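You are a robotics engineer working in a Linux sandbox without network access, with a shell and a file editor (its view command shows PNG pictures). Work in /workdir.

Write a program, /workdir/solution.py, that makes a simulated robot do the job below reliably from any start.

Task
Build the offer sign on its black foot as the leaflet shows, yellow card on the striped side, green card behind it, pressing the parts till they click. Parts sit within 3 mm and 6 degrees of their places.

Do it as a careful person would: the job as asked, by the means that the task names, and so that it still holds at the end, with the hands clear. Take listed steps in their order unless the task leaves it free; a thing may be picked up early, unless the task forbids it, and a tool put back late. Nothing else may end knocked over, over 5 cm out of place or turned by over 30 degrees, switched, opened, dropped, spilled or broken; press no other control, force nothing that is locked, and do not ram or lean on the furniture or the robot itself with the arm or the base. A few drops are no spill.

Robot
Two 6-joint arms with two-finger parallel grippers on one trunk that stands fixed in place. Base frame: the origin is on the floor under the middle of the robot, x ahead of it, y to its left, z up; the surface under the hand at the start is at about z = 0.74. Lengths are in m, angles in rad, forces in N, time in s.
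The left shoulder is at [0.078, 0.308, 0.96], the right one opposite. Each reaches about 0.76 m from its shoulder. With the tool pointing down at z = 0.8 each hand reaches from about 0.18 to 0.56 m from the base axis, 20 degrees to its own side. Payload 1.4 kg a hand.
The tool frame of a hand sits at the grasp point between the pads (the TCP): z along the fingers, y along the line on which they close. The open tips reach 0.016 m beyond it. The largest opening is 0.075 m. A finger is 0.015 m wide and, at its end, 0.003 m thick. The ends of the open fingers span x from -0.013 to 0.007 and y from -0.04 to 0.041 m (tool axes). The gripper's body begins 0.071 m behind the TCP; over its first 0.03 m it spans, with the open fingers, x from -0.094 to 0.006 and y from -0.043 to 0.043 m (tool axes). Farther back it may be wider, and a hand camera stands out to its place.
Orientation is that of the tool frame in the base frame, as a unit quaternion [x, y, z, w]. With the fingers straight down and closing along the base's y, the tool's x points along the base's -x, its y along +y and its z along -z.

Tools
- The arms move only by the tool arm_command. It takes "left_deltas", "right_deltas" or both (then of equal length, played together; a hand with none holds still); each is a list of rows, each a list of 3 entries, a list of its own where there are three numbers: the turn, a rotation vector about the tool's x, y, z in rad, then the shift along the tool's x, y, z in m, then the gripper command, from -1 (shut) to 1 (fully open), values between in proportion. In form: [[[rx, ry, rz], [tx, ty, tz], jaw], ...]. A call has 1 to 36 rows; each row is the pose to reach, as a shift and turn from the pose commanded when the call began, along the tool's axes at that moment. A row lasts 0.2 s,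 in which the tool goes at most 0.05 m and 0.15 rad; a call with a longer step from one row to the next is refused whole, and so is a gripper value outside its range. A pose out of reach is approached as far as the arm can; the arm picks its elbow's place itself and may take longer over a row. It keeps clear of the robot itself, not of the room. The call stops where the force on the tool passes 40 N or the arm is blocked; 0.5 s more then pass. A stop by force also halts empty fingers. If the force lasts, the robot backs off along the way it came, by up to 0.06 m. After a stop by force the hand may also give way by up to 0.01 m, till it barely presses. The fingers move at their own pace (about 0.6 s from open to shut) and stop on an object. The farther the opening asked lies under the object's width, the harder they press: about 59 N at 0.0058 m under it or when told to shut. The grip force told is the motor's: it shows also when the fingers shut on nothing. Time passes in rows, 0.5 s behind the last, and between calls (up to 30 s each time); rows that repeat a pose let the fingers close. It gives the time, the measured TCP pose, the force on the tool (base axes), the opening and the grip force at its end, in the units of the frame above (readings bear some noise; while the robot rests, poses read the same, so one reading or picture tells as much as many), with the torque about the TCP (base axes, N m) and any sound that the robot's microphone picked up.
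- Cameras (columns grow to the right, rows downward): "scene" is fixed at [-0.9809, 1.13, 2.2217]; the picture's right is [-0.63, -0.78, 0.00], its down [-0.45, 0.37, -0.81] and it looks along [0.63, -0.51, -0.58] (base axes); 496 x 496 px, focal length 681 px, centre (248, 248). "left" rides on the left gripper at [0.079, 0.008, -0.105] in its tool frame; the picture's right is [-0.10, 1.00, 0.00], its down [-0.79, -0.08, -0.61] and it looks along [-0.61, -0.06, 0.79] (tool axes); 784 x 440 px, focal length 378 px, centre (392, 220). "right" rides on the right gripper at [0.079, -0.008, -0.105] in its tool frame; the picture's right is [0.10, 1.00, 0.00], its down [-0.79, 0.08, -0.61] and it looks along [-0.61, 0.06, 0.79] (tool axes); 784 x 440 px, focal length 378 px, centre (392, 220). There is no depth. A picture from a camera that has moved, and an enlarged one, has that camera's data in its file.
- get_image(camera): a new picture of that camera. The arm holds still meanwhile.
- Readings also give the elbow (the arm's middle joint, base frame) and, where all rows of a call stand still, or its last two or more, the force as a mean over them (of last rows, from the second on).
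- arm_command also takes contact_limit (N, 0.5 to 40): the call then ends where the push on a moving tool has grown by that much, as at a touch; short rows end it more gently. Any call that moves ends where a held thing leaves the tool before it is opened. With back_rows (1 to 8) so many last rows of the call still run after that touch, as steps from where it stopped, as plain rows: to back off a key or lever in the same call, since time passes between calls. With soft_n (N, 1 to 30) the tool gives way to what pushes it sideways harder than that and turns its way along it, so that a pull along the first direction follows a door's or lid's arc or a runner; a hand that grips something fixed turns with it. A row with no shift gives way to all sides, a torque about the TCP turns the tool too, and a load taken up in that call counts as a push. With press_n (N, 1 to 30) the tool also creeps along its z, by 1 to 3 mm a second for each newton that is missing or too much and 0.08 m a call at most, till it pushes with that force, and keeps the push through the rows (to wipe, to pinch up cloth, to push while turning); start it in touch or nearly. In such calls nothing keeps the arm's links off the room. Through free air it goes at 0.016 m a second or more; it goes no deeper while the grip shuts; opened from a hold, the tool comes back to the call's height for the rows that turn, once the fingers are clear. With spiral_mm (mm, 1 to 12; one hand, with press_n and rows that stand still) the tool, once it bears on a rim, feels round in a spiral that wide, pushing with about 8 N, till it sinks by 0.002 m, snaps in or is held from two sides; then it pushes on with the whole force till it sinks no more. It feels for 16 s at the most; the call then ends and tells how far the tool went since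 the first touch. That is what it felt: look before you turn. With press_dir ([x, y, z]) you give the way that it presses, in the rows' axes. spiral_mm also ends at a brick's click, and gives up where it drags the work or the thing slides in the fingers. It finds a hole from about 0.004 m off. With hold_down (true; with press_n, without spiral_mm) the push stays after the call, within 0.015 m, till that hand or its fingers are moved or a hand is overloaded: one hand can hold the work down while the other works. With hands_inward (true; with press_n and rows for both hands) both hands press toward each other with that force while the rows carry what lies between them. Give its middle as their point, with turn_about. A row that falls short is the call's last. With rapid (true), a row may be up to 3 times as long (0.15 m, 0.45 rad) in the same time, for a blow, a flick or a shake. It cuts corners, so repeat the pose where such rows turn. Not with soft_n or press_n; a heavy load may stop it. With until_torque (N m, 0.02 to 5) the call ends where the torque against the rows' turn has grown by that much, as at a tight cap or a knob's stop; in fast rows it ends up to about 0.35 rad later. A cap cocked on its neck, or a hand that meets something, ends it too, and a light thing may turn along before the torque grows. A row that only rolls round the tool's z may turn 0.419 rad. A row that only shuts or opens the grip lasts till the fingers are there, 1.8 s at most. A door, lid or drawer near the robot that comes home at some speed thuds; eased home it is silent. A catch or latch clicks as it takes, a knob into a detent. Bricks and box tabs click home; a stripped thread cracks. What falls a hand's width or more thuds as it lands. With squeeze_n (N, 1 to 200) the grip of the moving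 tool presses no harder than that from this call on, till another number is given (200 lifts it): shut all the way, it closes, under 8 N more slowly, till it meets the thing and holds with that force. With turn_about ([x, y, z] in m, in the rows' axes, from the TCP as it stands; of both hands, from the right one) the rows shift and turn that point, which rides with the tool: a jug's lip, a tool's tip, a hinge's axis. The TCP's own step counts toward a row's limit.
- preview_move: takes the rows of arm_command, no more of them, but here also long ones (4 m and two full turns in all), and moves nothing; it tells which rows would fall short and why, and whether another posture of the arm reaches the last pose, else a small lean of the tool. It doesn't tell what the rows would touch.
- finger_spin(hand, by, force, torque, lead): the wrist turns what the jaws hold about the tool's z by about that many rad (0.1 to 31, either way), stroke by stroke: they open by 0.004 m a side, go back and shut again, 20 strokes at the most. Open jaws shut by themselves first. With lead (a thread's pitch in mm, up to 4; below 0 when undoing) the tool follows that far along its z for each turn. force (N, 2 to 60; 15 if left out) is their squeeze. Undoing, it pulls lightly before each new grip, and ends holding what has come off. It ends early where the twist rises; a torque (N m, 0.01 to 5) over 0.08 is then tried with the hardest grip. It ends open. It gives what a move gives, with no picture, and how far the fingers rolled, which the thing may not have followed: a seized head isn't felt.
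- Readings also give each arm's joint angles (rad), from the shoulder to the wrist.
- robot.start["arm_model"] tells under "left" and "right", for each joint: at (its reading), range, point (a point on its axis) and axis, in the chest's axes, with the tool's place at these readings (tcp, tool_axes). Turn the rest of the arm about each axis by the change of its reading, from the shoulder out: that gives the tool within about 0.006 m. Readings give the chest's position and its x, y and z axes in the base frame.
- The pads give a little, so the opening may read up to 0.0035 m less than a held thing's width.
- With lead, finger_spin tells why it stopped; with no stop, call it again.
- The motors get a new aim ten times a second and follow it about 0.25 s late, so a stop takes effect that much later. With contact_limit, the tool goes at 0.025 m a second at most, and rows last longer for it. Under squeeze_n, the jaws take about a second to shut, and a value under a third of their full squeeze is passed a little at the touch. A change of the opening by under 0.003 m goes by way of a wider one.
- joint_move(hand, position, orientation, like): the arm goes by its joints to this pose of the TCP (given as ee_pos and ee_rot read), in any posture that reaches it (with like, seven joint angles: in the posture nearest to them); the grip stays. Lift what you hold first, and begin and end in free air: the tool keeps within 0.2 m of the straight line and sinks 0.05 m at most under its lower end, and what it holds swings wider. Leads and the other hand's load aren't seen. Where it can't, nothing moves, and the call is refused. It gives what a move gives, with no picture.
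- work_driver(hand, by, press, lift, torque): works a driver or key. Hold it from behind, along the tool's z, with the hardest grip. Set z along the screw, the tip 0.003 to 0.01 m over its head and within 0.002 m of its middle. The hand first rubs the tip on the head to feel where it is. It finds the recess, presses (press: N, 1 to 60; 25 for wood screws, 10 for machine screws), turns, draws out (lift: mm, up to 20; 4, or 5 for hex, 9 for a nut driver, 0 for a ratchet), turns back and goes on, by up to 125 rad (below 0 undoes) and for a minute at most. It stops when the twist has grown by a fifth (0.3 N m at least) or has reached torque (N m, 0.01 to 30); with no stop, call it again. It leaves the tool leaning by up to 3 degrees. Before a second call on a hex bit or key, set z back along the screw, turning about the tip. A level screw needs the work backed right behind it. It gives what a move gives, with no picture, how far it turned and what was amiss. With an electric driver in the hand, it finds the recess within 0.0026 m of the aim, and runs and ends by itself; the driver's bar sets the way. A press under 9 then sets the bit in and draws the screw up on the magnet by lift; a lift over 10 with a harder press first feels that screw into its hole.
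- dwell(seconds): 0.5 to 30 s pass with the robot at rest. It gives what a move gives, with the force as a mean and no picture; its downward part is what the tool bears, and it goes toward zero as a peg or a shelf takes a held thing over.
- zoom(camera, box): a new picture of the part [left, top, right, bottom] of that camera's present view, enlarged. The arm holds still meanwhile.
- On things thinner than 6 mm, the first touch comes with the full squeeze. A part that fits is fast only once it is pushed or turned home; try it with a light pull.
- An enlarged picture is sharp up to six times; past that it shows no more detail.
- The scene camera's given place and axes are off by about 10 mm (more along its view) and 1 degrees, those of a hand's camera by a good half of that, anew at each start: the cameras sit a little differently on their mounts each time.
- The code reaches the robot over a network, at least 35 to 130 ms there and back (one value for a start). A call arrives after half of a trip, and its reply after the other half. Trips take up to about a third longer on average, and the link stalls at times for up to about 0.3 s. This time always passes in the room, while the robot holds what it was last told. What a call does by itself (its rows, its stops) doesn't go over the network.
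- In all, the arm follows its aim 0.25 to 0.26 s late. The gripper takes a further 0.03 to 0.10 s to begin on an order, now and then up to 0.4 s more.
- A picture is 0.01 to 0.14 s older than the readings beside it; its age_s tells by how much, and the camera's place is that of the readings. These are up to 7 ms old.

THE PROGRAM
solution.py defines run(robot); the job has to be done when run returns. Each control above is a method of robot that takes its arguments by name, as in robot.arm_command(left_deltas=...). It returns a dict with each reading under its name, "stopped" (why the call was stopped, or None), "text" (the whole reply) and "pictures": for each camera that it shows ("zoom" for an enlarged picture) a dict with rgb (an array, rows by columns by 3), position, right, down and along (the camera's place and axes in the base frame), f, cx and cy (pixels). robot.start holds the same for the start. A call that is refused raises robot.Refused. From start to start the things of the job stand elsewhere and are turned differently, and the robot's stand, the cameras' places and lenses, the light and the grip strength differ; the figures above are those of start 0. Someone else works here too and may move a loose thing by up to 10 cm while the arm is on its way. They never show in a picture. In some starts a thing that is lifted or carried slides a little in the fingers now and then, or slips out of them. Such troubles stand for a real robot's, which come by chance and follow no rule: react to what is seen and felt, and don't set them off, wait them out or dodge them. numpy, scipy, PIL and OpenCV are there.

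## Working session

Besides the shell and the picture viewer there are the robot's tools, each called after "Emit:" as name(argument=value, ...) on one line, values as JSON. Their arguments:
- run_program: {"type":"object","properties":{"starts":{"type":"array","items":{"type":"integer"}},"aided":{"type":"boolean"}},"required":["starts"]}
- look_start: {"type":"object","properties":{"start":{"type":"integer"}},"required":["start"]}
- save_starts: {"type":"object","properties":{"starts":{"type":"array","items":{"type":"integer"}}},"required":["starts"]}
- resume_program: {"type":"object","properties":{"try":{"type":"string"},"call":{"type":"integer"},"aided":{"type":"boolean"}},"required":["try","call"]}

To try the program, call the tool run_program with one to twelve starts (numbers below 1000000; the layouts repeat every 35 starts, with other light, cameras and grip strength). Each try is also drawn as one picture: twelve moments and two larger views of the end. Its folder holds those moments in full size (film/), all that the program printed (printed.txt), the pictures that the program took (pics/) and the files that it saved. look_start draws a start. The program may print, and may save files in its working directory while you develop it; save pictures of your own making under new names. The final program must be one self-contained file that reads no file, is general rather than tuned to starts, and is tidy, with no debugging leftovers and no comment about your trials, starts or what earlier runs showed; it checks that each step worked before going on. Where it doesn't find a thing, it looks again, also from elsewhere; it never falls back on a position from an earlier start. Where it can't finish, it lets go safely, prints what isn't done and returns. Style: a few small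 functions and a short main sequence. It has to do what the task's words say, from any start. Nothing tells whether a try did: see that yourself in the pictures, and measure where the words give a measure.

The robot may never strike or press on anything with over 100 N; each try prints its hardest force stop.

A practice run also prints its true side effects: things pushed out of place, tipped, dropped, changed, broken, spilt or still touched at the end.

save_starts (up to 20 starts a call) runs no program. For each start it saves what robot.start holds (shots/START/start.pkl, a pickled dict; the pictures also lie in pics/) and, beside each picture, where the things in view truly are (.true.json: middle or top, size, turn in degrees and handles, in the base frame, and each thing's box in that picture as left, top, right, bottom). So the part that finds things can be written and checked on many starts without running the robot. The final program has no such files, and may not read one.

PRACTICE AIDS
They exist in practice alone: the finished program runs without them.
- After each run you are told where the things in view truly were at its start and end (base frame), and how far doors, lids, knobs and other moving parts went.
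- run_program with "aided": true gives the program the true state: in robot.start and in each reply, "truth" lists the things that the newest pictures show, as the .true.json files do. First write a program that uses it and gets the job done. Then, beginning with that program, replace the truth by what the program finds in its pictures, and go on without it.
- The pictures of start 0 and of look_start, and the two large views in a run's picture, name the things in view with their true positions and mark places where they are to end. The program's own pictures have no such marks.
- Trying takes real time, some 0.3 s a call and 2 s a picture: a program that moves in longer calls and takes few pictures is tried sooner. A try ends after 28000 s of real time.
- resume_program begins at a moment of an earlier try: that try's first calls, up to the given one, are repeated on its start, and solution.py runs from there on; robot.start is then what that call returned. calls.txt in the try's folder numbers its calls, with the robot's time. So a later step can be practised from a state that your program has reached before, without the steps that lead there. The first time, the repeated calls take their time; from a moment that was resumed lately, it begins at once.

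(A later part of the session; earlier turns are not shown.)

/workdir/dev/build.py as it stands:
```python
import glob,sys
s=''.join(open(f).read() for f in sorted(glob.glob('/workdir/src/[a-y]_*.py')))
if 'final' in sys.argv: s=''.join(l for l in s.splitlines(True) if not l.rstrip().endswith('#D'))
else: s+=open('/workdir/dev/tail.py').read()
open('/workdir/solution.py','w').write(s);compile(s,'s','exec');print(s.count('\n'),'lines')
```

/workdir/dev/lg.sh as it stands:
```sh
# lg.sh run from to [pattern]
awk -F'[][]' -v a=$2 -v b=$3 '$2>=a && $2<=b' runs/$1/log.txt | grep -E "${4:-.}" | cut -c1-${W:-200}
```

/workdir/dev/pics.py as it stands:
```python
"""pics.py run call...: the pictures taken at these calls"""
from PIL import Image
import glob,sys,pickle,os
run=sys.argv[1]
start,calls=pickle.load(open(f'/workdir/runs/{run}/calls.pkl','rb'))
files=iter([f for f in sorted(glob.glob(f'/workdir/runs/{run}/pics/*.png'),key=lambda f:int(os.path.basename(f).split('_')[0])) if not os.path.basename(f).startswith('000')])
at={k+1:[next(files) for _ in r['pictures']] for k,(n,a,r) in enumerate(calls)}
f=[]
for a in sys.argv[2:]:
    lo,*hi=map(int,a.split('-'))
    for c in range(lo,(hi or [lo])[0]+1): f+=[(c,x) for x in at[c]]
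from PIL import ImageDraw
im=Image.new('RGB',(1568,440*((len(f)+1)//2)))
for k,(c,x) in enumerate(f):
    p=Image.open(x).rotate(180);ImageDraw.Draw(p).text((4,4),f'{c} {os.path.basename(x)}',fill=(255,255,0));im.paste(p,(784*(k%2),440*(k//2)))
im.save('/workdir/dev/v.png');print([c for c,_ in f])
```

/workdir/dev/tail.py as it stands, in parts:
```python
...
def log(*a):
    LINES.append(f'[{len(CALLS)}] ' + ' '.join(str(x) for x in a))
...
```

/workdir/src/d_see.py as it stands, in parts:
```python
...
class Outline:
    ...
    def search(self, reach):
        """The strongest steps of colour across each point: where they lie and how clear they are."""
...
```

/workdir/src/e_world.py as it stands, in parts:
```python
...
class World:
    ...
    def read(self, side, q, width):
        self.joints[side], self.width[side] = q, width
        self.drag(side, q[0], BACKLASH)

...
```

```bash
cd /workdir; python3 dev/build.py; for r in runs/059_*; do echo == $r; W=170 sh dev/lg.sh $(basename $r) 0 9999 'TROUBLE|NOTE (drag|drop|bel)|STEP (green|yellow)' | sed -E 's/array//; s/ +/ /g' | head -24; done
```

```text
2021 lines
== runs/059_start232
[198] STEP green card 2.6 left [0. 0. 0.078] 35
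[215] NOTE drop green card [0.423 0.061 0.983]
[217] TROUBLE green card dropped
[237] NOTE drag 15.8 ('right', [[0.488, -0.056, 0.758], [0.503, -0.004, 0.758]], ([ 0., -0., -1.]))
[256] STEP green card 18.3 right [-0.041 0.018 0.036] -107
[277] STEP green card 1.5 left [0.02 0. 0.078] 35
[321] STEP yellow card 4.8 left [0. 0. 0.078] 40
[335] NOTE drop yellow card [0.473 0.098 0.979]
[337] TROUBLE yellow card dropped
[351] NOTE drag 12.2 ('left', [[0.403, 0.104, 0.781], [0.3, 0.153, 0.758]], ([ 0., 0., -1.]))
[371] TROUBLE yellow card no way to take hold of the yellow card
[381] NOTE drag 11.9 ('left', [[0.377, 0.124, 0.786], [0.296, 0.205, 0.758]], ([ 0., 0., -1.]))
[400] TROUBLE yellow card no way to take hold of the yellow card
[409] NOTE drag 17.3 ('left', [[0.436, 0.122, 0.781], [0.387, 0.099, 0.781]], ([ 0., 0., -1.]))
[429] TROUBLE yellow card no way to take hold of the yellow card
[440] NOTE drag 12.4 ('left', [[0.335, 0.12, 0.758], [0.317, 0.171, 0.758]], ([ 0., 0., -1.]))
[457] NOTE belied yellow card [0.348 0.087 0.791]
[468] STEP yellow card 19.7 left [ 0.041 -0.016 0.036] 73
[485] STEP yellow card 3.5 right [-0.02 0. 0.078] 45
== runs/059_start233
[159] STEP green card 2.0 right [0. 0. 0.078] 35
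[174] NOTE drop green card [ 0.439 -0.108 0.961]
[176] TROUBLE green card dropped
[192] NOTE drag 8.5 ('right', [[0.37, -0.19, 0.758], [0.464, -0.126, 0.758]], ([ 0., 0., -1.]))
[212] TROUBLE green card no way to take hold of the green card
[222] NOTE drag 7.8 ('right', [[0.523, -0.196, 0.758], [0.522, -0.112, 0.758]], ([ 0., -0., -1.]))
[242] STEP green card 15.7 left [-0.048 0.017 0.036] -87
[260] STEP green card 0.1 right [0. 0. 0.078] 25
[306] STEP yellow card 4.5 right [0. 0. 0.078] 45
[320] NOTE drop yellow card [0.502 0.011 0.89 ]
[322] TROUBLE yellow card dropped
[336] NOTE drag 7.7 ('right', [[0.525, -0.039, 0.758], [0.495, -0.085, 0.758]], ([ 0., -0., -1.]))
[357] STEP yellow card 44.8 right [0.007 0.019 0.036] -97
[376] STEP yellow card 30.1 left [-0.049 0. 0.001] -150
[394] STEP yellow card 0.8 right [0. 0. 0.078] 55
== runs/059_start234
[40] TROUBLE foot the right arm is up against something
[63] TROUBLE stem the stem is not where it was
[83] NOTE belied stem [0.468 0.465 0.784]
[133] TROUBLE stem could not find the stem
[150] NOTE belied stem [0.476 0.471 0.784]
[197] TROUBLE stem could not find the stem
[211] NOTE belied stem [0.47 0.464 0.784]
[261] TROUBLE stem could not find the stem
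[280] NOTE belied stem [0.474 0.468 0.784]
[332] TROUBLE stem could not find the stem
[349] NOTE belied stem [0.47 0.463 0.784]
[400] TROUBLE stem could not find the stem
[417] NOTE belied stem [0.471 0.463 0.784]
[466] TROUBLE stem could not find the stem
== runs/059_start235
[158] STEP green card 1.6 right [0. 0. 0.078] 25
[173] NOTE drop green card [ 0.353 -0.143 0.952]
[175] TROUBLE green card dropped
[190] NOTE drag 13.7 ('right', [[0.344, -0.127, 0.758], [0.425, -0.102, 0.758]], ([ 0., 0., -1.]))
[210] TROUBLE green card no way to take hold of the green card
[220] NOTE drag 7.9 ('right', [[0.439, -0.151, 0.758], [0.481, -0.117, 0.758]], ([-0., 0., -1.]))
[241] TROUBLE green card no way to take hold of the green card
[251] NOTE drag 9.1 ('right', [[0.439, -0.065, 0.758], [0.492, -0.076, 0.758]], ([ 0., -0., -1.]))
[256] TROUBLE green card the right arm is up against something
[271] NOTE drag 9.5 ('right', [[0.451, -0.04, 0.758], [0.495, -0.071, 0.758]], ([ 0., -0., -1.]))
[291] TROUBLE green card no way to take hold of the green card
[301] NOTE drag 12.8 ('right', [[0.509, -0.122, 0.765], [0.455, -0.117, 0.758]], ([-0., 0., -1.]))
[322] TROUBLE green card no way to take hold of the green card
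[332] NOTE drag 13.6 ('right', [[0.519, -0.14, 0.762], [0.472, -0.166, 0.758]], ([-0., 0., -1.]))
[353] TROUBLE green card no way to take hold of the green card
== runs/059_start236
[147] STEP green card 2.1 right [0. 0. 0.078] 35
[162] NOTE drop green card [ 0.485 -0.056 0.925]
[164] TROUBLE green card dropped
[179] NOTE drag 9.2 ('right', [[0.447, -0.126, 0.762], [0.357, -0.055, 0.758]], ([ 0., 0., -1.]))
[200] STEP green card 16.8 left [-0.021 0.013 0.036] -87
[217] STEP green card 1.3 right [0.02 0. 0.078] 40
[262] STEP yellow card 5.1 right [0. 0. 0.078] 50
[278] NOTE drop yellow card [ 0.469 -0.036 0.912]
[280] TROUBLE yellow card dropped
[305] NOTE drag 20.0 ('right', [[0.498, -0.102, 0.768], [0.386, -0.124, 0.758]], ([ 0., 0., -1.]))
[306] TROUBLE yellow card no free way for the right arm
[331] NOTE drag 22.5 ('right', [[0.498, -0.103, 0.768], [0.445, -0.113, 0.758]], ([ 0., 0., -1.]))
[332] TROUBLE yellow card no free way for the right arm
[356] NOTE drag 26.0 ('right', [[0.498, -0.103, 0.768], [0.386, -0.124, 0.758]], ([ 0., 0., -1.]))
[357] TROUBLE yellow card no free way for the right arm
[382] NOTE drag 28.4 ('right', [[0.498, -0.103, 0.768], [0.445, -0.113, 0.758]], ([ 0., 0., -1.]))
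[383] TROUBLE yellow card no free way for the right arm
[408] NOTE drag 32.0 ('right', [[0.498, -0.103, 0.768], [0.386, -0.125, 0.758]], ([ 0., 0., -1.]))
[409] TROUBLE yellow card no free way for the right arm
[434] NOTE drag 34.5 ('right', [[0.499, -0.103, 0.768], [0.446, -0.113, 0.758]], ([ 0., 0., -1.]))
[435] TROUBLE yellow card no free way for the right arm
== runs/059_start237
[155] STEP green card 3.1 left [0. 0. 0.078] 40
[172] NOTE drop green card [0.512 0.14 0.803]
[174] TROUBLE green card dropped
[188] STEP green card 32.1 left [0.02 0. 0.078] 75
[226] STEP yellow card 5.0 left [0. 0. 0.078] 40
[241] NOTE drop yellow card [0.51 0.066 0.923]
[243] TROUBLE yellow card dropped
[257] NOTE drag inf None
[257] STEP yellow card 23.4 right [ 0.021 -0.019 0.036] 83
[272] STEP yellow card 4.6 left [-0.02 0. 0.078] 75
== runs/059_start238
[134] STEP green card 3.3 right [0. 0. 0.078] 40
[148] NOTE drop green card [0.409 0.072 0.865]
[150] TROUBLE green card dropped
[165] STEP green card 19.6 right [0.02 0. 0.078] 55
[204] STEP yellow card 6.8 right [0. 0. 0.078] 45
[218] NOTE drop yellow card [0.366 0.07 0.913]
[220] TROUBLE yellow card dropped
[234] NOTE drag 13.4 ('left', [[0.364, 0.084, 0.782], [0.286, 0.054, 0.758]], ([ 0., -0., -1.]))
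[255] TROUBLE yellow card no way to take hold of the yellow card
[265] NOTE drag 8.6 ('left', [[0.379, 0.165, 0.758], [0.345, 0.057, 0.758]], ([-0., -0., -1.]))
[286] TROUBLE yellow card no way to take hold of the yellow card
[296] NOTE drag 5.1 ('left', [[0.344, 0.066, 0.758], [0.32, 0.018, 0.758]], ([-0., -0., -1.]))
[322] STEP yellow card 18.8 left [-0.038 -0.016 0.036] 0
[338] STEP yellow card 3.3 right [0.02 0. 0.078] 55
== runs/059_start239
[122] STEP green card 1.9 right [0. 0. 0.078] 30
[136] NOTE drop green card [ 0.474 -0.107 0.97 ]
[138] TROUBLE green card dropped
[159] NOTE drag inf None
[159] TROUBLE green card no way to take hold of the green card
[178] NOTE drag inf None
[178] TROUBLE green card no way to take hold of the green card
[203] NOTE drag inf None
[203] TROUBLE green card no way to take hold of the green card
[216] NOTE drag inf None
[216] TROUBLE green card no way to take hold of the green card
[229] NOTE drag inf None
[229] TROUBLE green card no way to take hold of the green card
[242] NOTE drag inf None
[242] TROUBLE green card no way to take hold of the green card
```

```bash
cd /workdir; W=190 sh dev/lg.sh 059_start234 14 66 | grep -v ' hue ' | grep -vE 'fit . f378' | head -120
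```

```text
[14]   close stem 6 (np.float64(0.31), 1.0)
[14]   path right 0.0005 1 True
[16]   patch stem 6 [ 0.583 -0.481  0.74 ] (np.float64(0.41), 0.83)
[16]   patch stem 6 [ 0.211 -0.109  0.74 ] (np.float64(0.45), 1.0)
[16]   patch stem 6 [0.415 0.175 0.74 ] (np.float64(0.32), 0.64)
[16]   patch stem 6 [ 0.223 -0.086  0.74 ] (np.float64(0.43), 1.0)
[16]   patch stem 6 [ 0.591 -0.446  0.74 ] (np.float64(0.53), 1.0)
[16]   patch stem 6 [ 0.531 -0.445  0.74 ] (np.float64(0.45), 1.0)
[16]   patch stem 6 [ 0.532 -0.393  0.74 ] (np.float64(0.29), 1.0)
[16]   patch stem 6 [ 0.601 -0.395  0.74 ] (np.float64(0.39), 1.0)
[17]   close stem 6 (np.float64(0.32), 1.0)
[17]   path left 0.0005 1 True
[19]   patch stem 6 [0.625 0.133 0.74 ] None
[19]   patch stem 6 [0.455 0.103 0.74 ] (np.float64(0.53), 0.93)
[19]   patch stem 6 [0.424 0.075 0.74 ] None
[19]   patch stem 6 [0.437 0.435 0.74 ] (np.float64(0.63), 0.65)
[20]   close stem 6 (np.float64(0.6), 0.84)
[20]     fit l f1786 stem q0.66 sh0.72 n269 su2 e1.73
[22]     fit l f841 block q0.70 sh0.78 n219 su2 e1.73
[22]     fit r f905 block q0.54 sh0.45 n125 su3 e1.74
[22]     fit l f841 block q0.69 sh0.78 n219 su1 e1.73
[22]     fit r f905 block q0.54 sh0.45 n125 su4 e1.74
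[22]     fit l f841 green card q0.79 sh0.77 n177 su1 e1.73
[22]     fit r f905 green card q0.69 sh0.24 n52 su0 e1.74
[22]     fit l f841 yellow card q0.79 sh0.75 n167 su1 e1.73
[22]     fit r f905 yellow card q0.72 sh0.36 n77 su1 e1.74
[22]     fit l f841 frame q0.71 sh0.38 n178 su4 e1.73
[22]     fit r f905 frame q0.69 sh0.27 n123 su2 e1.74
[22]   foot stays 49.4
[22]   foot to [ 0.505 -0.09 ] 30 21.7 93.2
[22]   foot to [ 0.475 -0.135] 45 22.6 49.4
[22]   foot to [ 0.445 -0.165] 30 23.1 47.5
[22]   foot to [ 0.49 -0.09] 60 23.1 109.6
[22]   foot to [ 0.52  -0.135] 30 23.4 37.5
[22]   foot to [ 0.49  -0.075] 0 23.5 43.0
[22] STEP foot 4.1 right [0.    0.    0.032] 15
[22]   path left 0.0005 1 True
[24]   path right 0.0005 1 True
[26]     fit r f795 foot q0.73 sh0.63 n516 su1 e0.88
[27]     settle [ 1.43 -1.2   2.76] 0.26
[28]     settle [ 0.92 -0.27  1.15] 0.23
[29]     fit r f658 foot q0.74 sh0.62 n458 su0 e0.94
[30]     settle [ 0.43 -0.18  2.08] 0.12
[31]     settle [ 0.47 -0.12  1.48] 0.15
[32]     fit r f575 foot q0.76 sh0.69 n470 su0 e0.98
[32]     settle [ 0.44 -0.1   1.32] 0.13
[33] gripped foot 0.0298
[36]     fit l f2245 foot q0.70 sh0.47 n213 su3 e1.73
[36]     fit r f569 foot q0.77 sh0.74 n504 su2 e0.95
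[36]   path right 0.0005 3 True
[38]     fit r f566 foot q0.77 sh0.74 n501 su0 e1.17
[39]     settle [-1.43 -1.39 11.17] 0.84
[40]     settle [-1.26 -1.34 10.47] 0.81
[40] TROUBLE foot the right arm is up against something
[42]     fit l f2260 foot q0.78 sh0.44 n195 su0 e1.73
[42]     fit r f565 foot q0.77 sh0.74 n501 su2 e1.17
[42]   path right 0.0005 3 True
[44]   path left 0.0005 1 True
[46]   path left 0.0005 1 True
[47]   path right 0.0005 1 True
[48]   path right 0.0005 1 True
[50]     fit r f565 foot q0.77 sh0.74 n501 su0 e1.17
[51]     settle [-3.37  0.57  9.94] 0.74
[52]     settle [-0.02  1.38 -3.97] 0.35
[53]     settle [ 0.28  0.76 -2.82] 0.31
[58]     fit r f710 foot q0.76 sh0.64 n480 su0 e1.14
[58] STEP stem 4.4 left [0.    0.    0.056] 50
[58]   path right 0.0005 1 True
[60]   path left 0.0005 3 True
[62]     fit l f916 stem q0.40 sh0.59 n251 su3 e2.19
[62]     fit l f916 stem q0.53 sh0.72 n314 su3 e2.19
[63] TROUBLE stem the stem is not where it was
[64]   path right 0.0005 1 True
```

View /workdir/runs/059_start234/film.png

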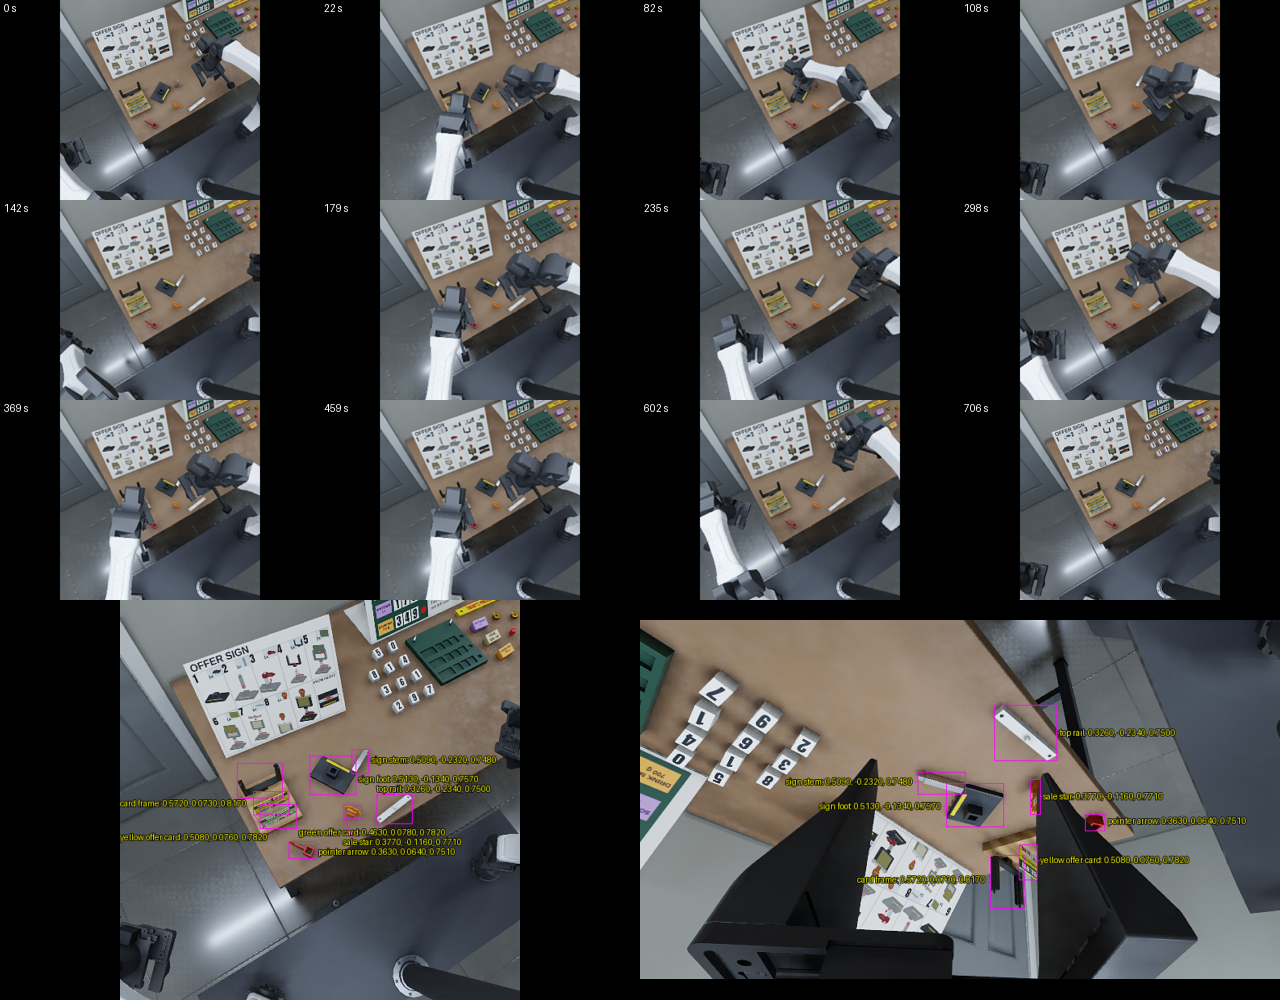

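```bash
cd /workdir; W=120 sh dev/lg.sh 059_start234 0 14 'stem|path' | grep -v ' hue '; python3 dev/pics.py 059_start234 2 9 16 19 20
```

```text
[0]   path right 0.0005 1 True
[6]   patch stem 6 [0.459 0.089 0.74 ] (np.float64(0.62), 1.0)
[6]   patch stem 6 [ 0.606 -0.261  0.74 ] (np.float64(0.18), 0.62)
[6]   patch stem 6 [0.427 0.063 0.74 ] (np.float64(0.4), 1.0)
[6]   patch stem 6 [0.458 0.053 0.74 ] (np.float64(0.61), 1.0)
[6]   patch stem 6 [0.5  0.04 0.74] (np.float64(0.61), 1.0)
[6]   patch stem 6 [0.428 0.029 0.74 ] None
[6]   patch stem 6 [ 0.547 -0.484  0.74 ] (np.float64(0.45), 1.0)
[6]   patch stem 6 [ 0.667 -0.394  0.74 ] (np.float64(0.46), 1.0)
[7]   close stem 6 None
[8]   close stem 6 None
[9]   close stem 6 (np.float64(0.33), 1.0)
[9]   path left 0.0005 1 True
[13]   patch stem 6 [ 0.654 -0.394  0.74 ] None
[13]   patch stem 6 [ 0.546 -0.337  0.74 ] (np.float64(0.28), 1.0)
[13]   patch stem 6 [ 0.546 -0.391  0.74 ] (np.float64(0.31), 1.0)
[13]   patch stem 6 [ 0.607 -0.339  0.74 ] (np.float64(0.23), 0.67)
[13]   patch stem 6 [ 0.605 -0.441  0.74 ] (np.float64(0.55), 1.0)
[13]   patch stem 6 [ 0.546 -0.442  0.74 ] (np.float64(0.32), 1.0)
[13]   patch stem 6 [ 0.499 -0.197  0.74 ] None
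[14]   close stem 6 (np.float64(0.31), 1.0)
[14]   path right 0.0005 1 True
[2, 9, 16, 19, 20]
```

```bash
cd /workdir; head -24 runs/059_start234/calls.txt | cut -c1-100
```

```text
1 2.5 s arm_command
2 2.5 s get_image
3 5.1 s zoom
4 8.1 s zoom
5 10.1 s zoom
6 12.2 s zoom
7 16.6 s zoom
8 17.4 s zoom
9 18.2 s zoom
10 21.8 s arm_command
11 21.8 s get_image
12 23.4 s zoom
13 26.0 s zoom
14 30.1 s zoom
15 32.8 s arm_command
16 32.8 s get_image
17 35.8 s zoom
18 38.5 s arm_command
19 38.6 s get_image
20 40.2 s zoom
21 41.8 s zoom
22 41.9 s zoom
23 74.9 s arm_command
24 76.4 s arm_command
```

```bash
cd /workdir; python3 dev/pics.py 059_start234 2 11 16 19 20 14
```

```text
[2, 11, 16, 19, 20, 14]
```

View /workdir/dev/v.png

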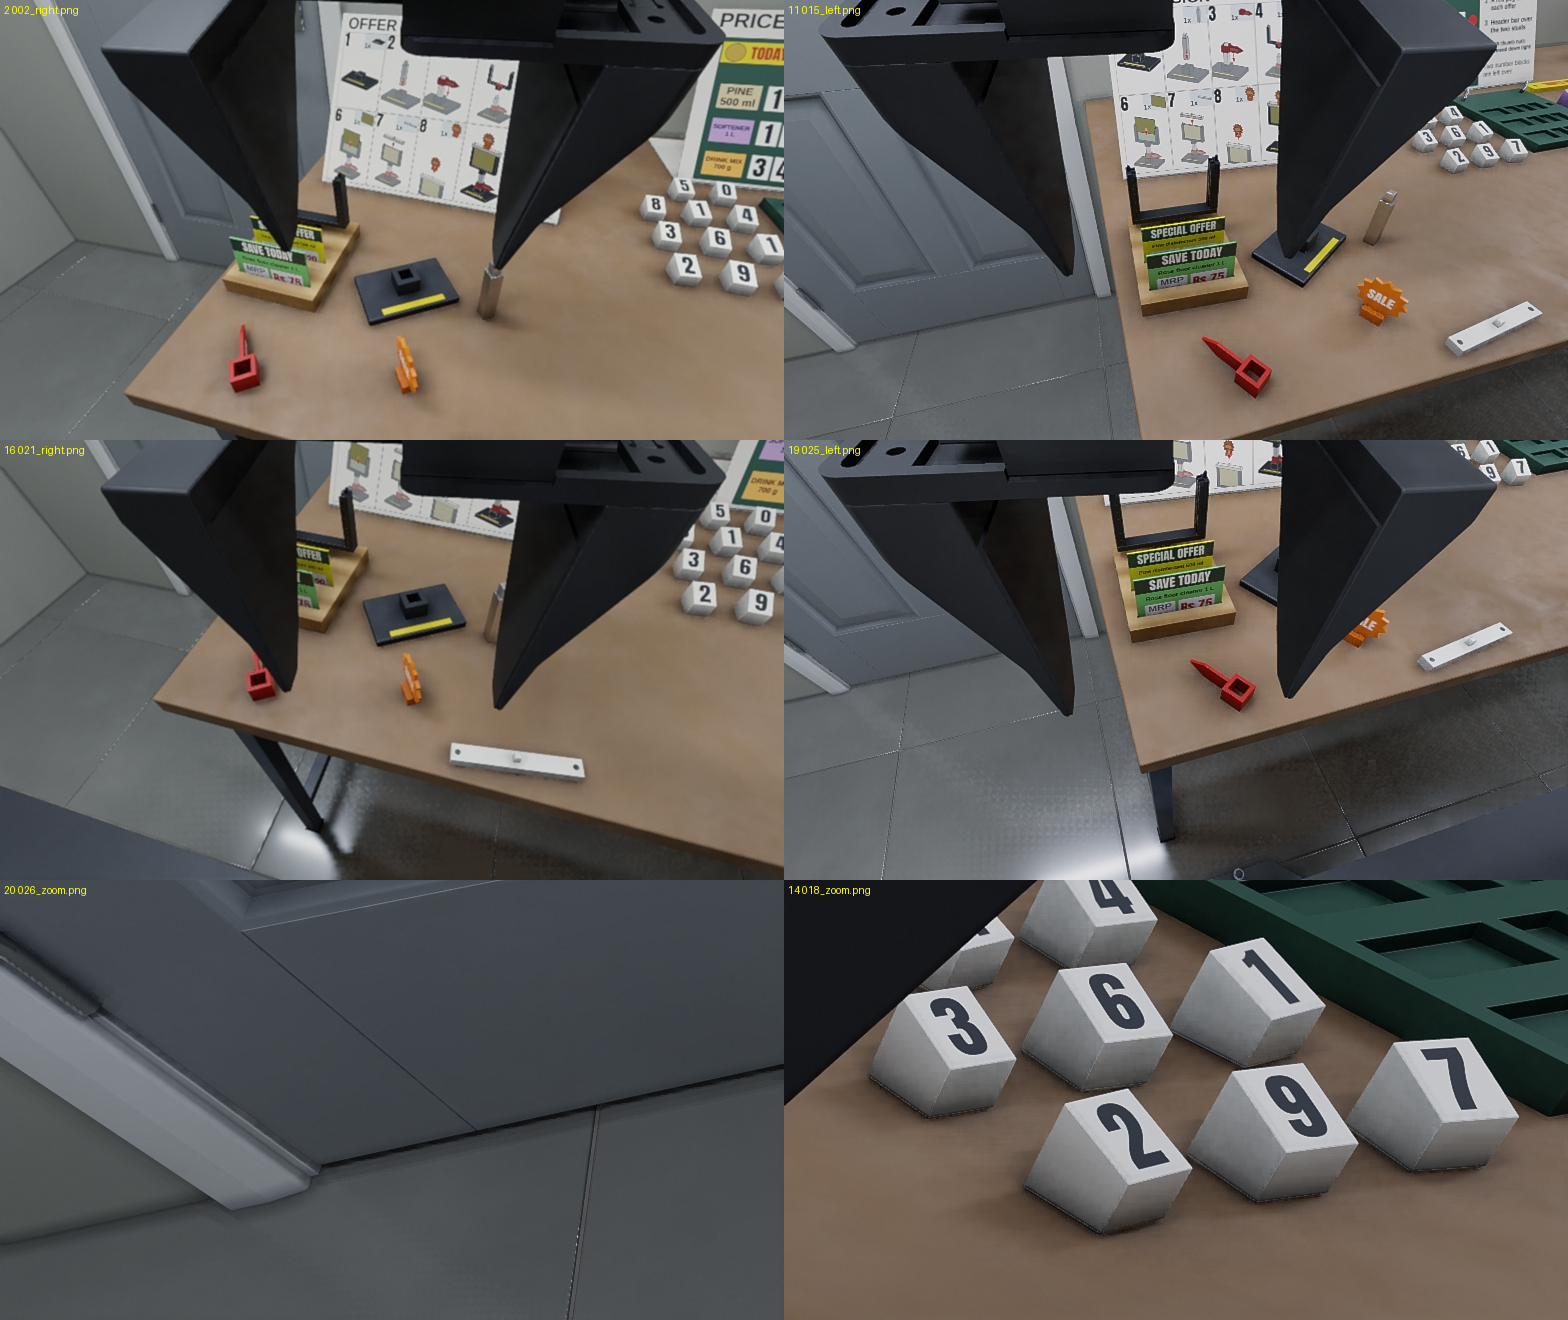

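```bash
cd /workdir; W=120 sh dev/lg.sh 059_start234 13 13 'stem' | tail -8; W=120 sh dev/lg.sh 059_start234 19 20 'stem' | tail -12; cat dev/spot_off.py | head -40; python3 - <<'E'
import glob,re,collections
hs=[];late=[]
for f in sorted(glob.glob('/workdir/runs/05[0-9]_*/log.txt')):
    L=open(f).read().split('\n')
    end=next((i for i,l in enumerate(L) if 'foot stays' in l or 'NOTE drag' in l),len(L))
    L=L[:end]
    k=next((i for i,l in enumerate(L) if re.search(r'fit . f\d{3,4} stem',l)),None)
    if k is None: print('none',f);continue
    h=[l.split() for l in L[max(0,k-7):k] if 'hue stem' in l]
    npaths=sum('path' in l for l in L[:k])
    best=max(h,key=lambda x:float(x[3])) if h else None
    hs.append((float(best[5]),float(best[3]),npaths,f.split('/')[-2]))
hs.sort();print(len(hs));print(hs[:25]);print(collections.Counter(h[2] for h in hs));print(sorted(h[1] for h in hs)[:20])
E
```

```text
[13]     hue stem 0.29 1.0 0.44
[13]   patch stem 6 [ 0.546 -0.442  0.74 ] (np.float64(0.32), 1.0)
[13]     hue stem 0.69 1.0 0.08
[13]     hue stem 0.67 1.0 0.06
[13]     hue stem 0.7 1.0 0.08
[13]     hue stem 0.7 1.0 0.08
[13]     hue stem 0.67 1.0 0.06
[13]   patch stem 6 [ 0.499 -0.197  0.74 ] None
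[19]   patch stem 6 [0.424 0.075 0.74 ] None
[19]     hue stem 0.63 0.65 0.31
[19]     hue stem 0.52 0.86 0.37
[19]     hue stem 0.63 0.6 0.28
[19]   patch stem 6 [0.437 0.435 0.74 ] (np.float64(0.63), 0.65)
[20]     hue stem 0.6 0.84 0.38
[20]     hue stem 0.65 0.75 0.36
[20]     hue stem 0.61 0.81 0.38
[20]     hue stem 0.48 0.75 0.23
[20]     hue stem 0.66 0.72 0.36
[20]   close stem 6 (np.float64(0.6), 0.84)
[20]     fit l f1786 stem q0.66 sh0.72 n269 su2 e1.73
"""spot_off.py run call name: replays to the wide picture at that call, then runs the current wide-stage finder on it"""
import sys,os,time
jobs=[a.split(':') for a in sys.argv[1:]];OUT=[]
for rn,call,name in jobs:
    cache=f'/tmp/state_{rn}_{call}.pkl'
    import pickle
    if not os.path.exists(cache):
        sys.argv=['x','/workdir/runs/'+rn,call];H={};exec(open('/workdir/dev/replay.py').read().split("open('/tmp/replay.txt'")[0],H)
        r=H['G']['RIG'];p=r.views[-1][0]
        pickle.dump(dict(world=vars(r.world),room=[T for _,T in r.room],last=r.last_seen,pic=vars(p)),open(cache,'wb'))
    if 'Rig' not in globals(): KEEP=1;exec(open('/workdir/solution.py').read())
    S=pickle.load(open(cache,'rb'));rig=Rig.__new__(Rig);rig.world=W=World();vars(W).update(S['world']);rig.last_seen=S['last']
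    rig.room=list(zip((TABLE_TOP,TRUNK,LEAFLET),S['room']));p=Picture.__new__(Picture);vars(p).update(S['pic']);m=colour_masks(p)
    W.forget(name);t0=time.time();im=(255*(p.rgb/255)**.8).astype(np.uint8).copy();pts=[]
    for patch in strays(rig,p,m,name,rig.last_seen[name][:3,3]): im[patch[:,1],patch[:,0],2]=255;pts.append(patch)
    for starts,slack in likely_poses(rig,p,m,name):
        LINES.clear();fit,T=recognise(rig,p,name,starts,slack,functools.partial(has_hue,p,m,name))
        print(rn,call,len(starts),fit and (round(fit.quality,2),round(fit.share,2),(W.where(p.side+' camera')@fit.T)[:3,2:].T.round(3).tolist()),[l.split()[-3:] for l in LINES][:3],round(time.time()-t0,1))
        if len(starts)>1:
            cam=W.where(p.side+' camera')
            for T,col in zip(starts[:3],((255,255,0),(0,255,255),(255,255,255))):
                P=p.pixels(apply(inv(cam)@T,np.array([(-52,0,73),(-52,0,0),(52,0,0),(52,0,73),(-52,0,73),(-52,0,52),(52,0,52)])*MM))
                if os.environ.get('RAW'):cv2.polylines(im,[np.round(P*16).astype(np.int32)],False,col,1,cv2.LINE_AA,4)
        if fit and not os.environ.get('RAW'):
            pts.append(fit.outline.pixels)
            for q in fit.outline.pixels: cv2.circle(im,tuple(np.round(q*16).astype(int)),10,(255,0,0),-1,cv2.LINE_AA,4)
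    c=np.round(np.vstack(pts).mean(0) if pts else (392,220)).astype(int).clip((130,100),(654,340))
    OUT.append(cv2.resize(im[c[1]-100:c[1]+100,c[0]-130:c[0]+130][::-1,::-1],None,fx=2,fy=2,interpolation=cv2.INTER_CUBIC))
OUT+=[OUT[0]*0]*(-len(OUT)%3)
from PIL import Image
Image.fromarray(np.vstack([np.hstack(OUT[k:k+3]) for k in range(0,len(OUT),3)])).save('/workdir/dev/v.png')
89
[(0.14, 0.64, 2, '059_start235'), (0.15, 0.7, 1, '055_start220'), (0.15, 0.7, 2, '051_start59'), (0.15, 0.73, 1, '056_start228'), (0.16, 0.68, 2, '051_start65'), (0.16, 0.69, 1, '054_start100'), (0.17, 0.73, 1, '050_start60'), (0.17, 0.75, 1, '051_start21'), (0.17, 0.75, 1, '053_start90'), (0.17, 0.76, 5, '054_start94'), (0.18, 0.69, 2, '050_start59'), (0.18, 0.72, 1, '051_start20'), (0.18, 0.73, 1, '055_start219'), (0.18, 0.73, 2, '059_start236'), (0.18, 0.74, 1, '059_start233'), (0.19, 0.7, 1, '055_start212'), (0.19, 0.71, 5, '052_start78'), (0.19, 0.72, 5, '052_start75'), (0.19, 0.73, 3, '054_start96'), (0.2, 0.65, 3, '055_start218'), (0.2, 0.73, 1, '053_start95'), (0.2, 0.76, 1, '056_start229'), (0.21, 0.7, 1, '053_start93'), (0.21, 0.71, 1, '053_start97'), (0.21, 0.73, 1, '051_start56')]
Counter({1: 68, 2: 9, 5: 8, 3: 3, 4: 1})
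[0.64, 0.65, 0.66, 0.67, 0.67, 0.68, 0.69, 0.69, 0.69, 0.69, 0.7, 0.7, 0.7, 0.7, 0.7, 0.7, 0.7, 0.7, 0.7, 0.7]
```

```bash
cd /workdir; python3 - <<'E'
import glob,re,collections
Q=collections.defaultdict(list);W=collections.defaultdict(list);V=collections.defaultdict(list)
for f in sorted(glob.glob('/workdir/runs/05[0-9]_*/log.txt')+glob.glob('/workdir/runs/04[5-9]_*/log.txt')):
    L=open(f).read().split('\n');run=f.split('/')[-2]
    end=next((i for i,l in enumerate(L) if 'foot stays' in l or 'NOTE drag' in l),len(L));n=0
    for l in L[:end]:
        n+='  path' in l
        m=re.search(r'close (\w+) \d+ \(np.float64\(([\d.]+)\), ([\d.]+)',l)
        if m:
            Q[m[1]].append((float(m[2]),run))
            if float(m[2])>.58:V[m[1]].append(n)
        m=re.search(r'fit . f378 (\w+) q([\d.]+) sh([\d.]+)',l)
        if m and float(m[3])>.7:W[m[1]].append(float(m[2]))
for k in Q:
    print(k,len(Q[k]),[(q,r[-7:].replace('tart','')) for q,r in sorted(Q[k]) if .48<q<.66][:30]);print('   wide',sorted(W[k])[:8],'view',sorted(collections.Counter(V[k]).items()))
E
for r in 054_start94 052_start78 052_start75 054_start96 055_start218; do echo $r; grep -B5 -E 'patch stem.*None' runs/$r/log.txt | grep -E 'hue stem 0.[67]' | head -3; done
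```

```text
foot 123 [(0.62, 's72'), (0.63, '107'), (0.63, '212'), (0.64, '101')]
   wide [0.66, 0.66, 0.66, 0.66, 0.66, 0.66, 0.66, 0.67] view [(1, 118), (2, 3)]
arrow 121 []
   wide [0.58, 0.6, 0.61, 0.62, 0.63, 0.63, 0.63, 0.63] view [(1, 102), (2, 6), (3, 11), (4, 2)]
star 121 [(0.63, '216'), (0.64, '111'), (0.65, 's76')]
   wide [0.5, 0.52, 0.52, 0.54, 0.56, 0.57, 0.58, 0.58] view [(1, 95), (2, 14), (3, 11), (4, 1)]
block 130 [(0.49, 's59'), (0.5, 's91'), (0.51, 's56'), (0.51, 's79'), (0.54, 's80'), (0.56, 's59'), (0.57, '234'), (0.57, '235'), (0.58, '106'), (0.58, 's56'), (0.58, '212'), (0.59, '105'), (0.59, '106'), (0.59, '116'), (0.59, 's71'), (0.6, 's92'), (0.6, 's95'), (0.6, '218'), (0.6, '222'), (0.61, '107'), (0.61, 's59'), (0.61, 's59'), (0.61, 's70'), (0.61, 's72'), (0.62, '137'), (0.62, '117'), (0.62, 's94'), (0.62, '210'), (0.62, '221'), (0.62, '235')]
   wide [0.61, 0.63, 0.63, 0.63, 0.64, 0.65, 0.65, 0.65] view [(1, 103), (2, 16)]
rail 129 [(0.6, 's87')]
   wide [0.54, 0.54, 0.54, 0.54, 0.55, 0.55, 0.55, 0.55] view [(1, 88), (2, 29), (3, 4)]
stem 212 [(0.5, 's88'), (0.51, 's26'), (0.51, 's26'), (0.55, 's61'), (0.55, 's94'), (0.56, 's61'), (0.6, '234'), (0.63, '235'), (0.65, '218')]
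   wide [0.61, 0.62, 0.62, 0.62, 0.62, 0.62, 0.63, 0.63] view [(1, 97), (2, 9), (3, 4), (4, 1), (5, 10)]
054_start94
[20]     hue stem 0.61 0.62 0.31
[24]     hue stem 0.63 0.63 0.12
052_start78
052_start75
[17]     hue stem 0.71 1.0 0.09
[17]     hue stem 0.7 1.0 0.09
[17]     hue stem 0.69 1.0 0.08
054_start96
055_start218
```

```bash
cd /workdir; ls shots | tr '\n' ' '; cat dev/layouts.py | head -30; cat src/d_see.py | sed -n 1,60p
```

```text
0 1 10 11 12 13 14 15 16 17 18 19 2 20 21 22 23 24 25 26 27 28 29 3 30 31 32 33 34 4 5 6 7 8 9 import json,pickle,numpy as np
from PIL import Image, ImageDraw
names=['sign foot','sign stem','pointer arrow','card frame','yellow offer card','green offer card','top rail','sale star','parts block']
im=Image.new('RGB',(7*280,5*240),'white');d=ImageDraw.Draw(im)
col=dict(zip(names,['black','gray','red','blue','gold','green','purple','orange','brown']))
for s in range(35):
    T={}
    for c in ['scene','left','right']:
        for t in json.load(open(f'shots/{s}/pics/000_{c}.true.json'))['things']: T[t['name']]=t
    st=pickle.load(open(f'shots/{s}/start.pkl','rb'))
    print(s,' '.join(f"{n.split()[-1] if 'card' not in n.split()[-1] else n.split()[0]}({T[n]['centre'][0]:.2f},{T[n]['centre'][1]:.2f},{T[n]['yaw']:.0f})" if n in T else n+'??' for n in names), T['sign foot']['foot_top_z'])
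    ox,oy=(s%7)*280+140,(s//7)*240+235
    P=lambda x,y:(ox-y*290,oy-x*290)
    for n,t in T.items():
        c=np.array(t['centre'][:2]);a=np.radians(t['yaw']);u=np.array([np.cos(a),np.sin(a)])*t['size'][0]/2;v=np.array([-np.sin(a),np.cos(a)])*t['size'][1]/2
        d.polygon([P(*(c+i*u+j*v)) for i,j in[(1,1),(1,-1),(-1,-1),(-1,1)]],outline=col.get(n,'cyan'))
    for h in['left','right']:
        p=P(*st[h+'_ee_pos'][:2]);d.ellipse([p[0]-3,p[1]-3,p[0]+3,p[1]+3],fill='magenta')
    for y in(.3,-.3):
        p=P(.06,y);d.ellipse([p[0]-5,p[1]-5,p[0]+5,p[1]+5],fill='black')
    d.text((ox-130,oy-230),str(s),fill='black')
    d.rectangle([ox-140,oy-235,ox+140,oy+5],outline='black')
im.save('dev/layouts.png')
# ---------------------------------------------------------------- edges in pictures

GAMMA = 1.9
FIT_FLOOR = spread(0.1, 0.1, 0.1, 0.12, 0.12, 0.12)


def camera_pose(data):
    T = pose(data['position'])
    T[:3, :3] = Rotation.from_matrix(np.array([data['right'], data['down'], data['along']]).T).as_matrix()
    return T


class Picture:
    def __init__(self, side, data):
        self.side, self.f, self.middle = side, data['f'], np.array([data['cx'], data['cy']]) - 0.5
        self.rgb = cv2.GaussianBlur(np.asarray(data['rgb'], np.float32) ** GAMMA, (0, 0), 0.9) ** (1 / GAMMA)
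        self.size = np.array(self.rgb.shape[1::-1])
        self.grains = {}

    def pixels(self, points):
        return points[..., :2] / np.maximum(points[..., 2:], 1e-3) * self.f + self.middle

    def rays(self, pixels):
        xy = (np.asarray(pixels, float) - self.middle) / self.f
        return np.concatenate([xy, np.ones(xy.shape[:-1] + (1,))], -1)

    def inside(self, pixels, border=0):
        return ((pixels > border) & (pixels < self.size - 1 - border)).all(-1)

    def colours(self, pixels):
        pixels = pixels.astype(np.float32)
        return cv2.remap(self.rgb, pixels[..., 0], pixels[..., 1], cv2.INTER_LINEAR, borderMode=cv2.BORDER_REPLICATE)

    def grain(self, shrink):
        """Per pixel of the shrunk picture, the doubled direction of its edge, as long as the edge is clear."""
        if shrink not in self.grains:
            small = cv2.resize(self.rgb, None, fx=1 / shrink, fy=1 / shrink, interpolation=cv2.INTER_AREA)
            dx, dy = (cv2.Sobel(small, -1, *d) / 4 / np.sqrt(small.mean(2, keepdims=True) + 15) for d in ((1, 0), (0, 1)))
            xx, yy, xy = (dx * dx).sum(2), (dy * dy).sum(2), (dx * dy).sum(2)
            self.grains[shrink] = cv2.GaussianBlur(np.dstack([xx - yy, 2 * xy]) / (xx + yy + 1.0)[..., None], (0, 0), 0.8)
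        return self.grains[shrink]

    def shifts(self, pixels, normals, reach, shrink):
        """The shifts, up to reach, that lay these edge points best on the picture's edges, with their scores."""
        grain, r = self.grain(shrink), int(np.ceil(reach / shrink))
        at = np.round((pixels + 0.5) / shrink - 0.5).astype(int).clip(0, np.array(grain.shape[1::-1]) - 1)
        low, high = at.min(0), at.max(0) + 1
        pattern = np.zeros((high[1] - low[1], high[0] - low[0], 2), np.float32)
        np.add.at(pattern, tuple((at - low).T[::-1]), np.c_[normals[:, 0] ** 2 - normals[:, 1] ** 2, 2 * normals.prod(1)] / len(at))
        field = np.pad(grain, ((r, r), (r, r), (0, 0)))[low[1]:high[1] + 2 * r, low[0]:high[0] + 2 * r]
        score = cv2.matchTemplate(np.ascontiguousarray(field), pattern, cv2.TM_CCORR)
        y, x = np.nonzero(score == cv2.dilate(score, np.ones((3, 3))))
        return [(np.array([x[k] - r, y[k] - r]) * float(shrink), score[y[k], x[k]]) for k in np.argsort(-score[y, x])[:4]]


class Outline:
    """The edge points of a shape that a picture should show. T and the things that may hide it are in the camera's frame."""

    def __init__(self, picture, shape, T, others, spacing=5.0):
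        self.picture = picture
```

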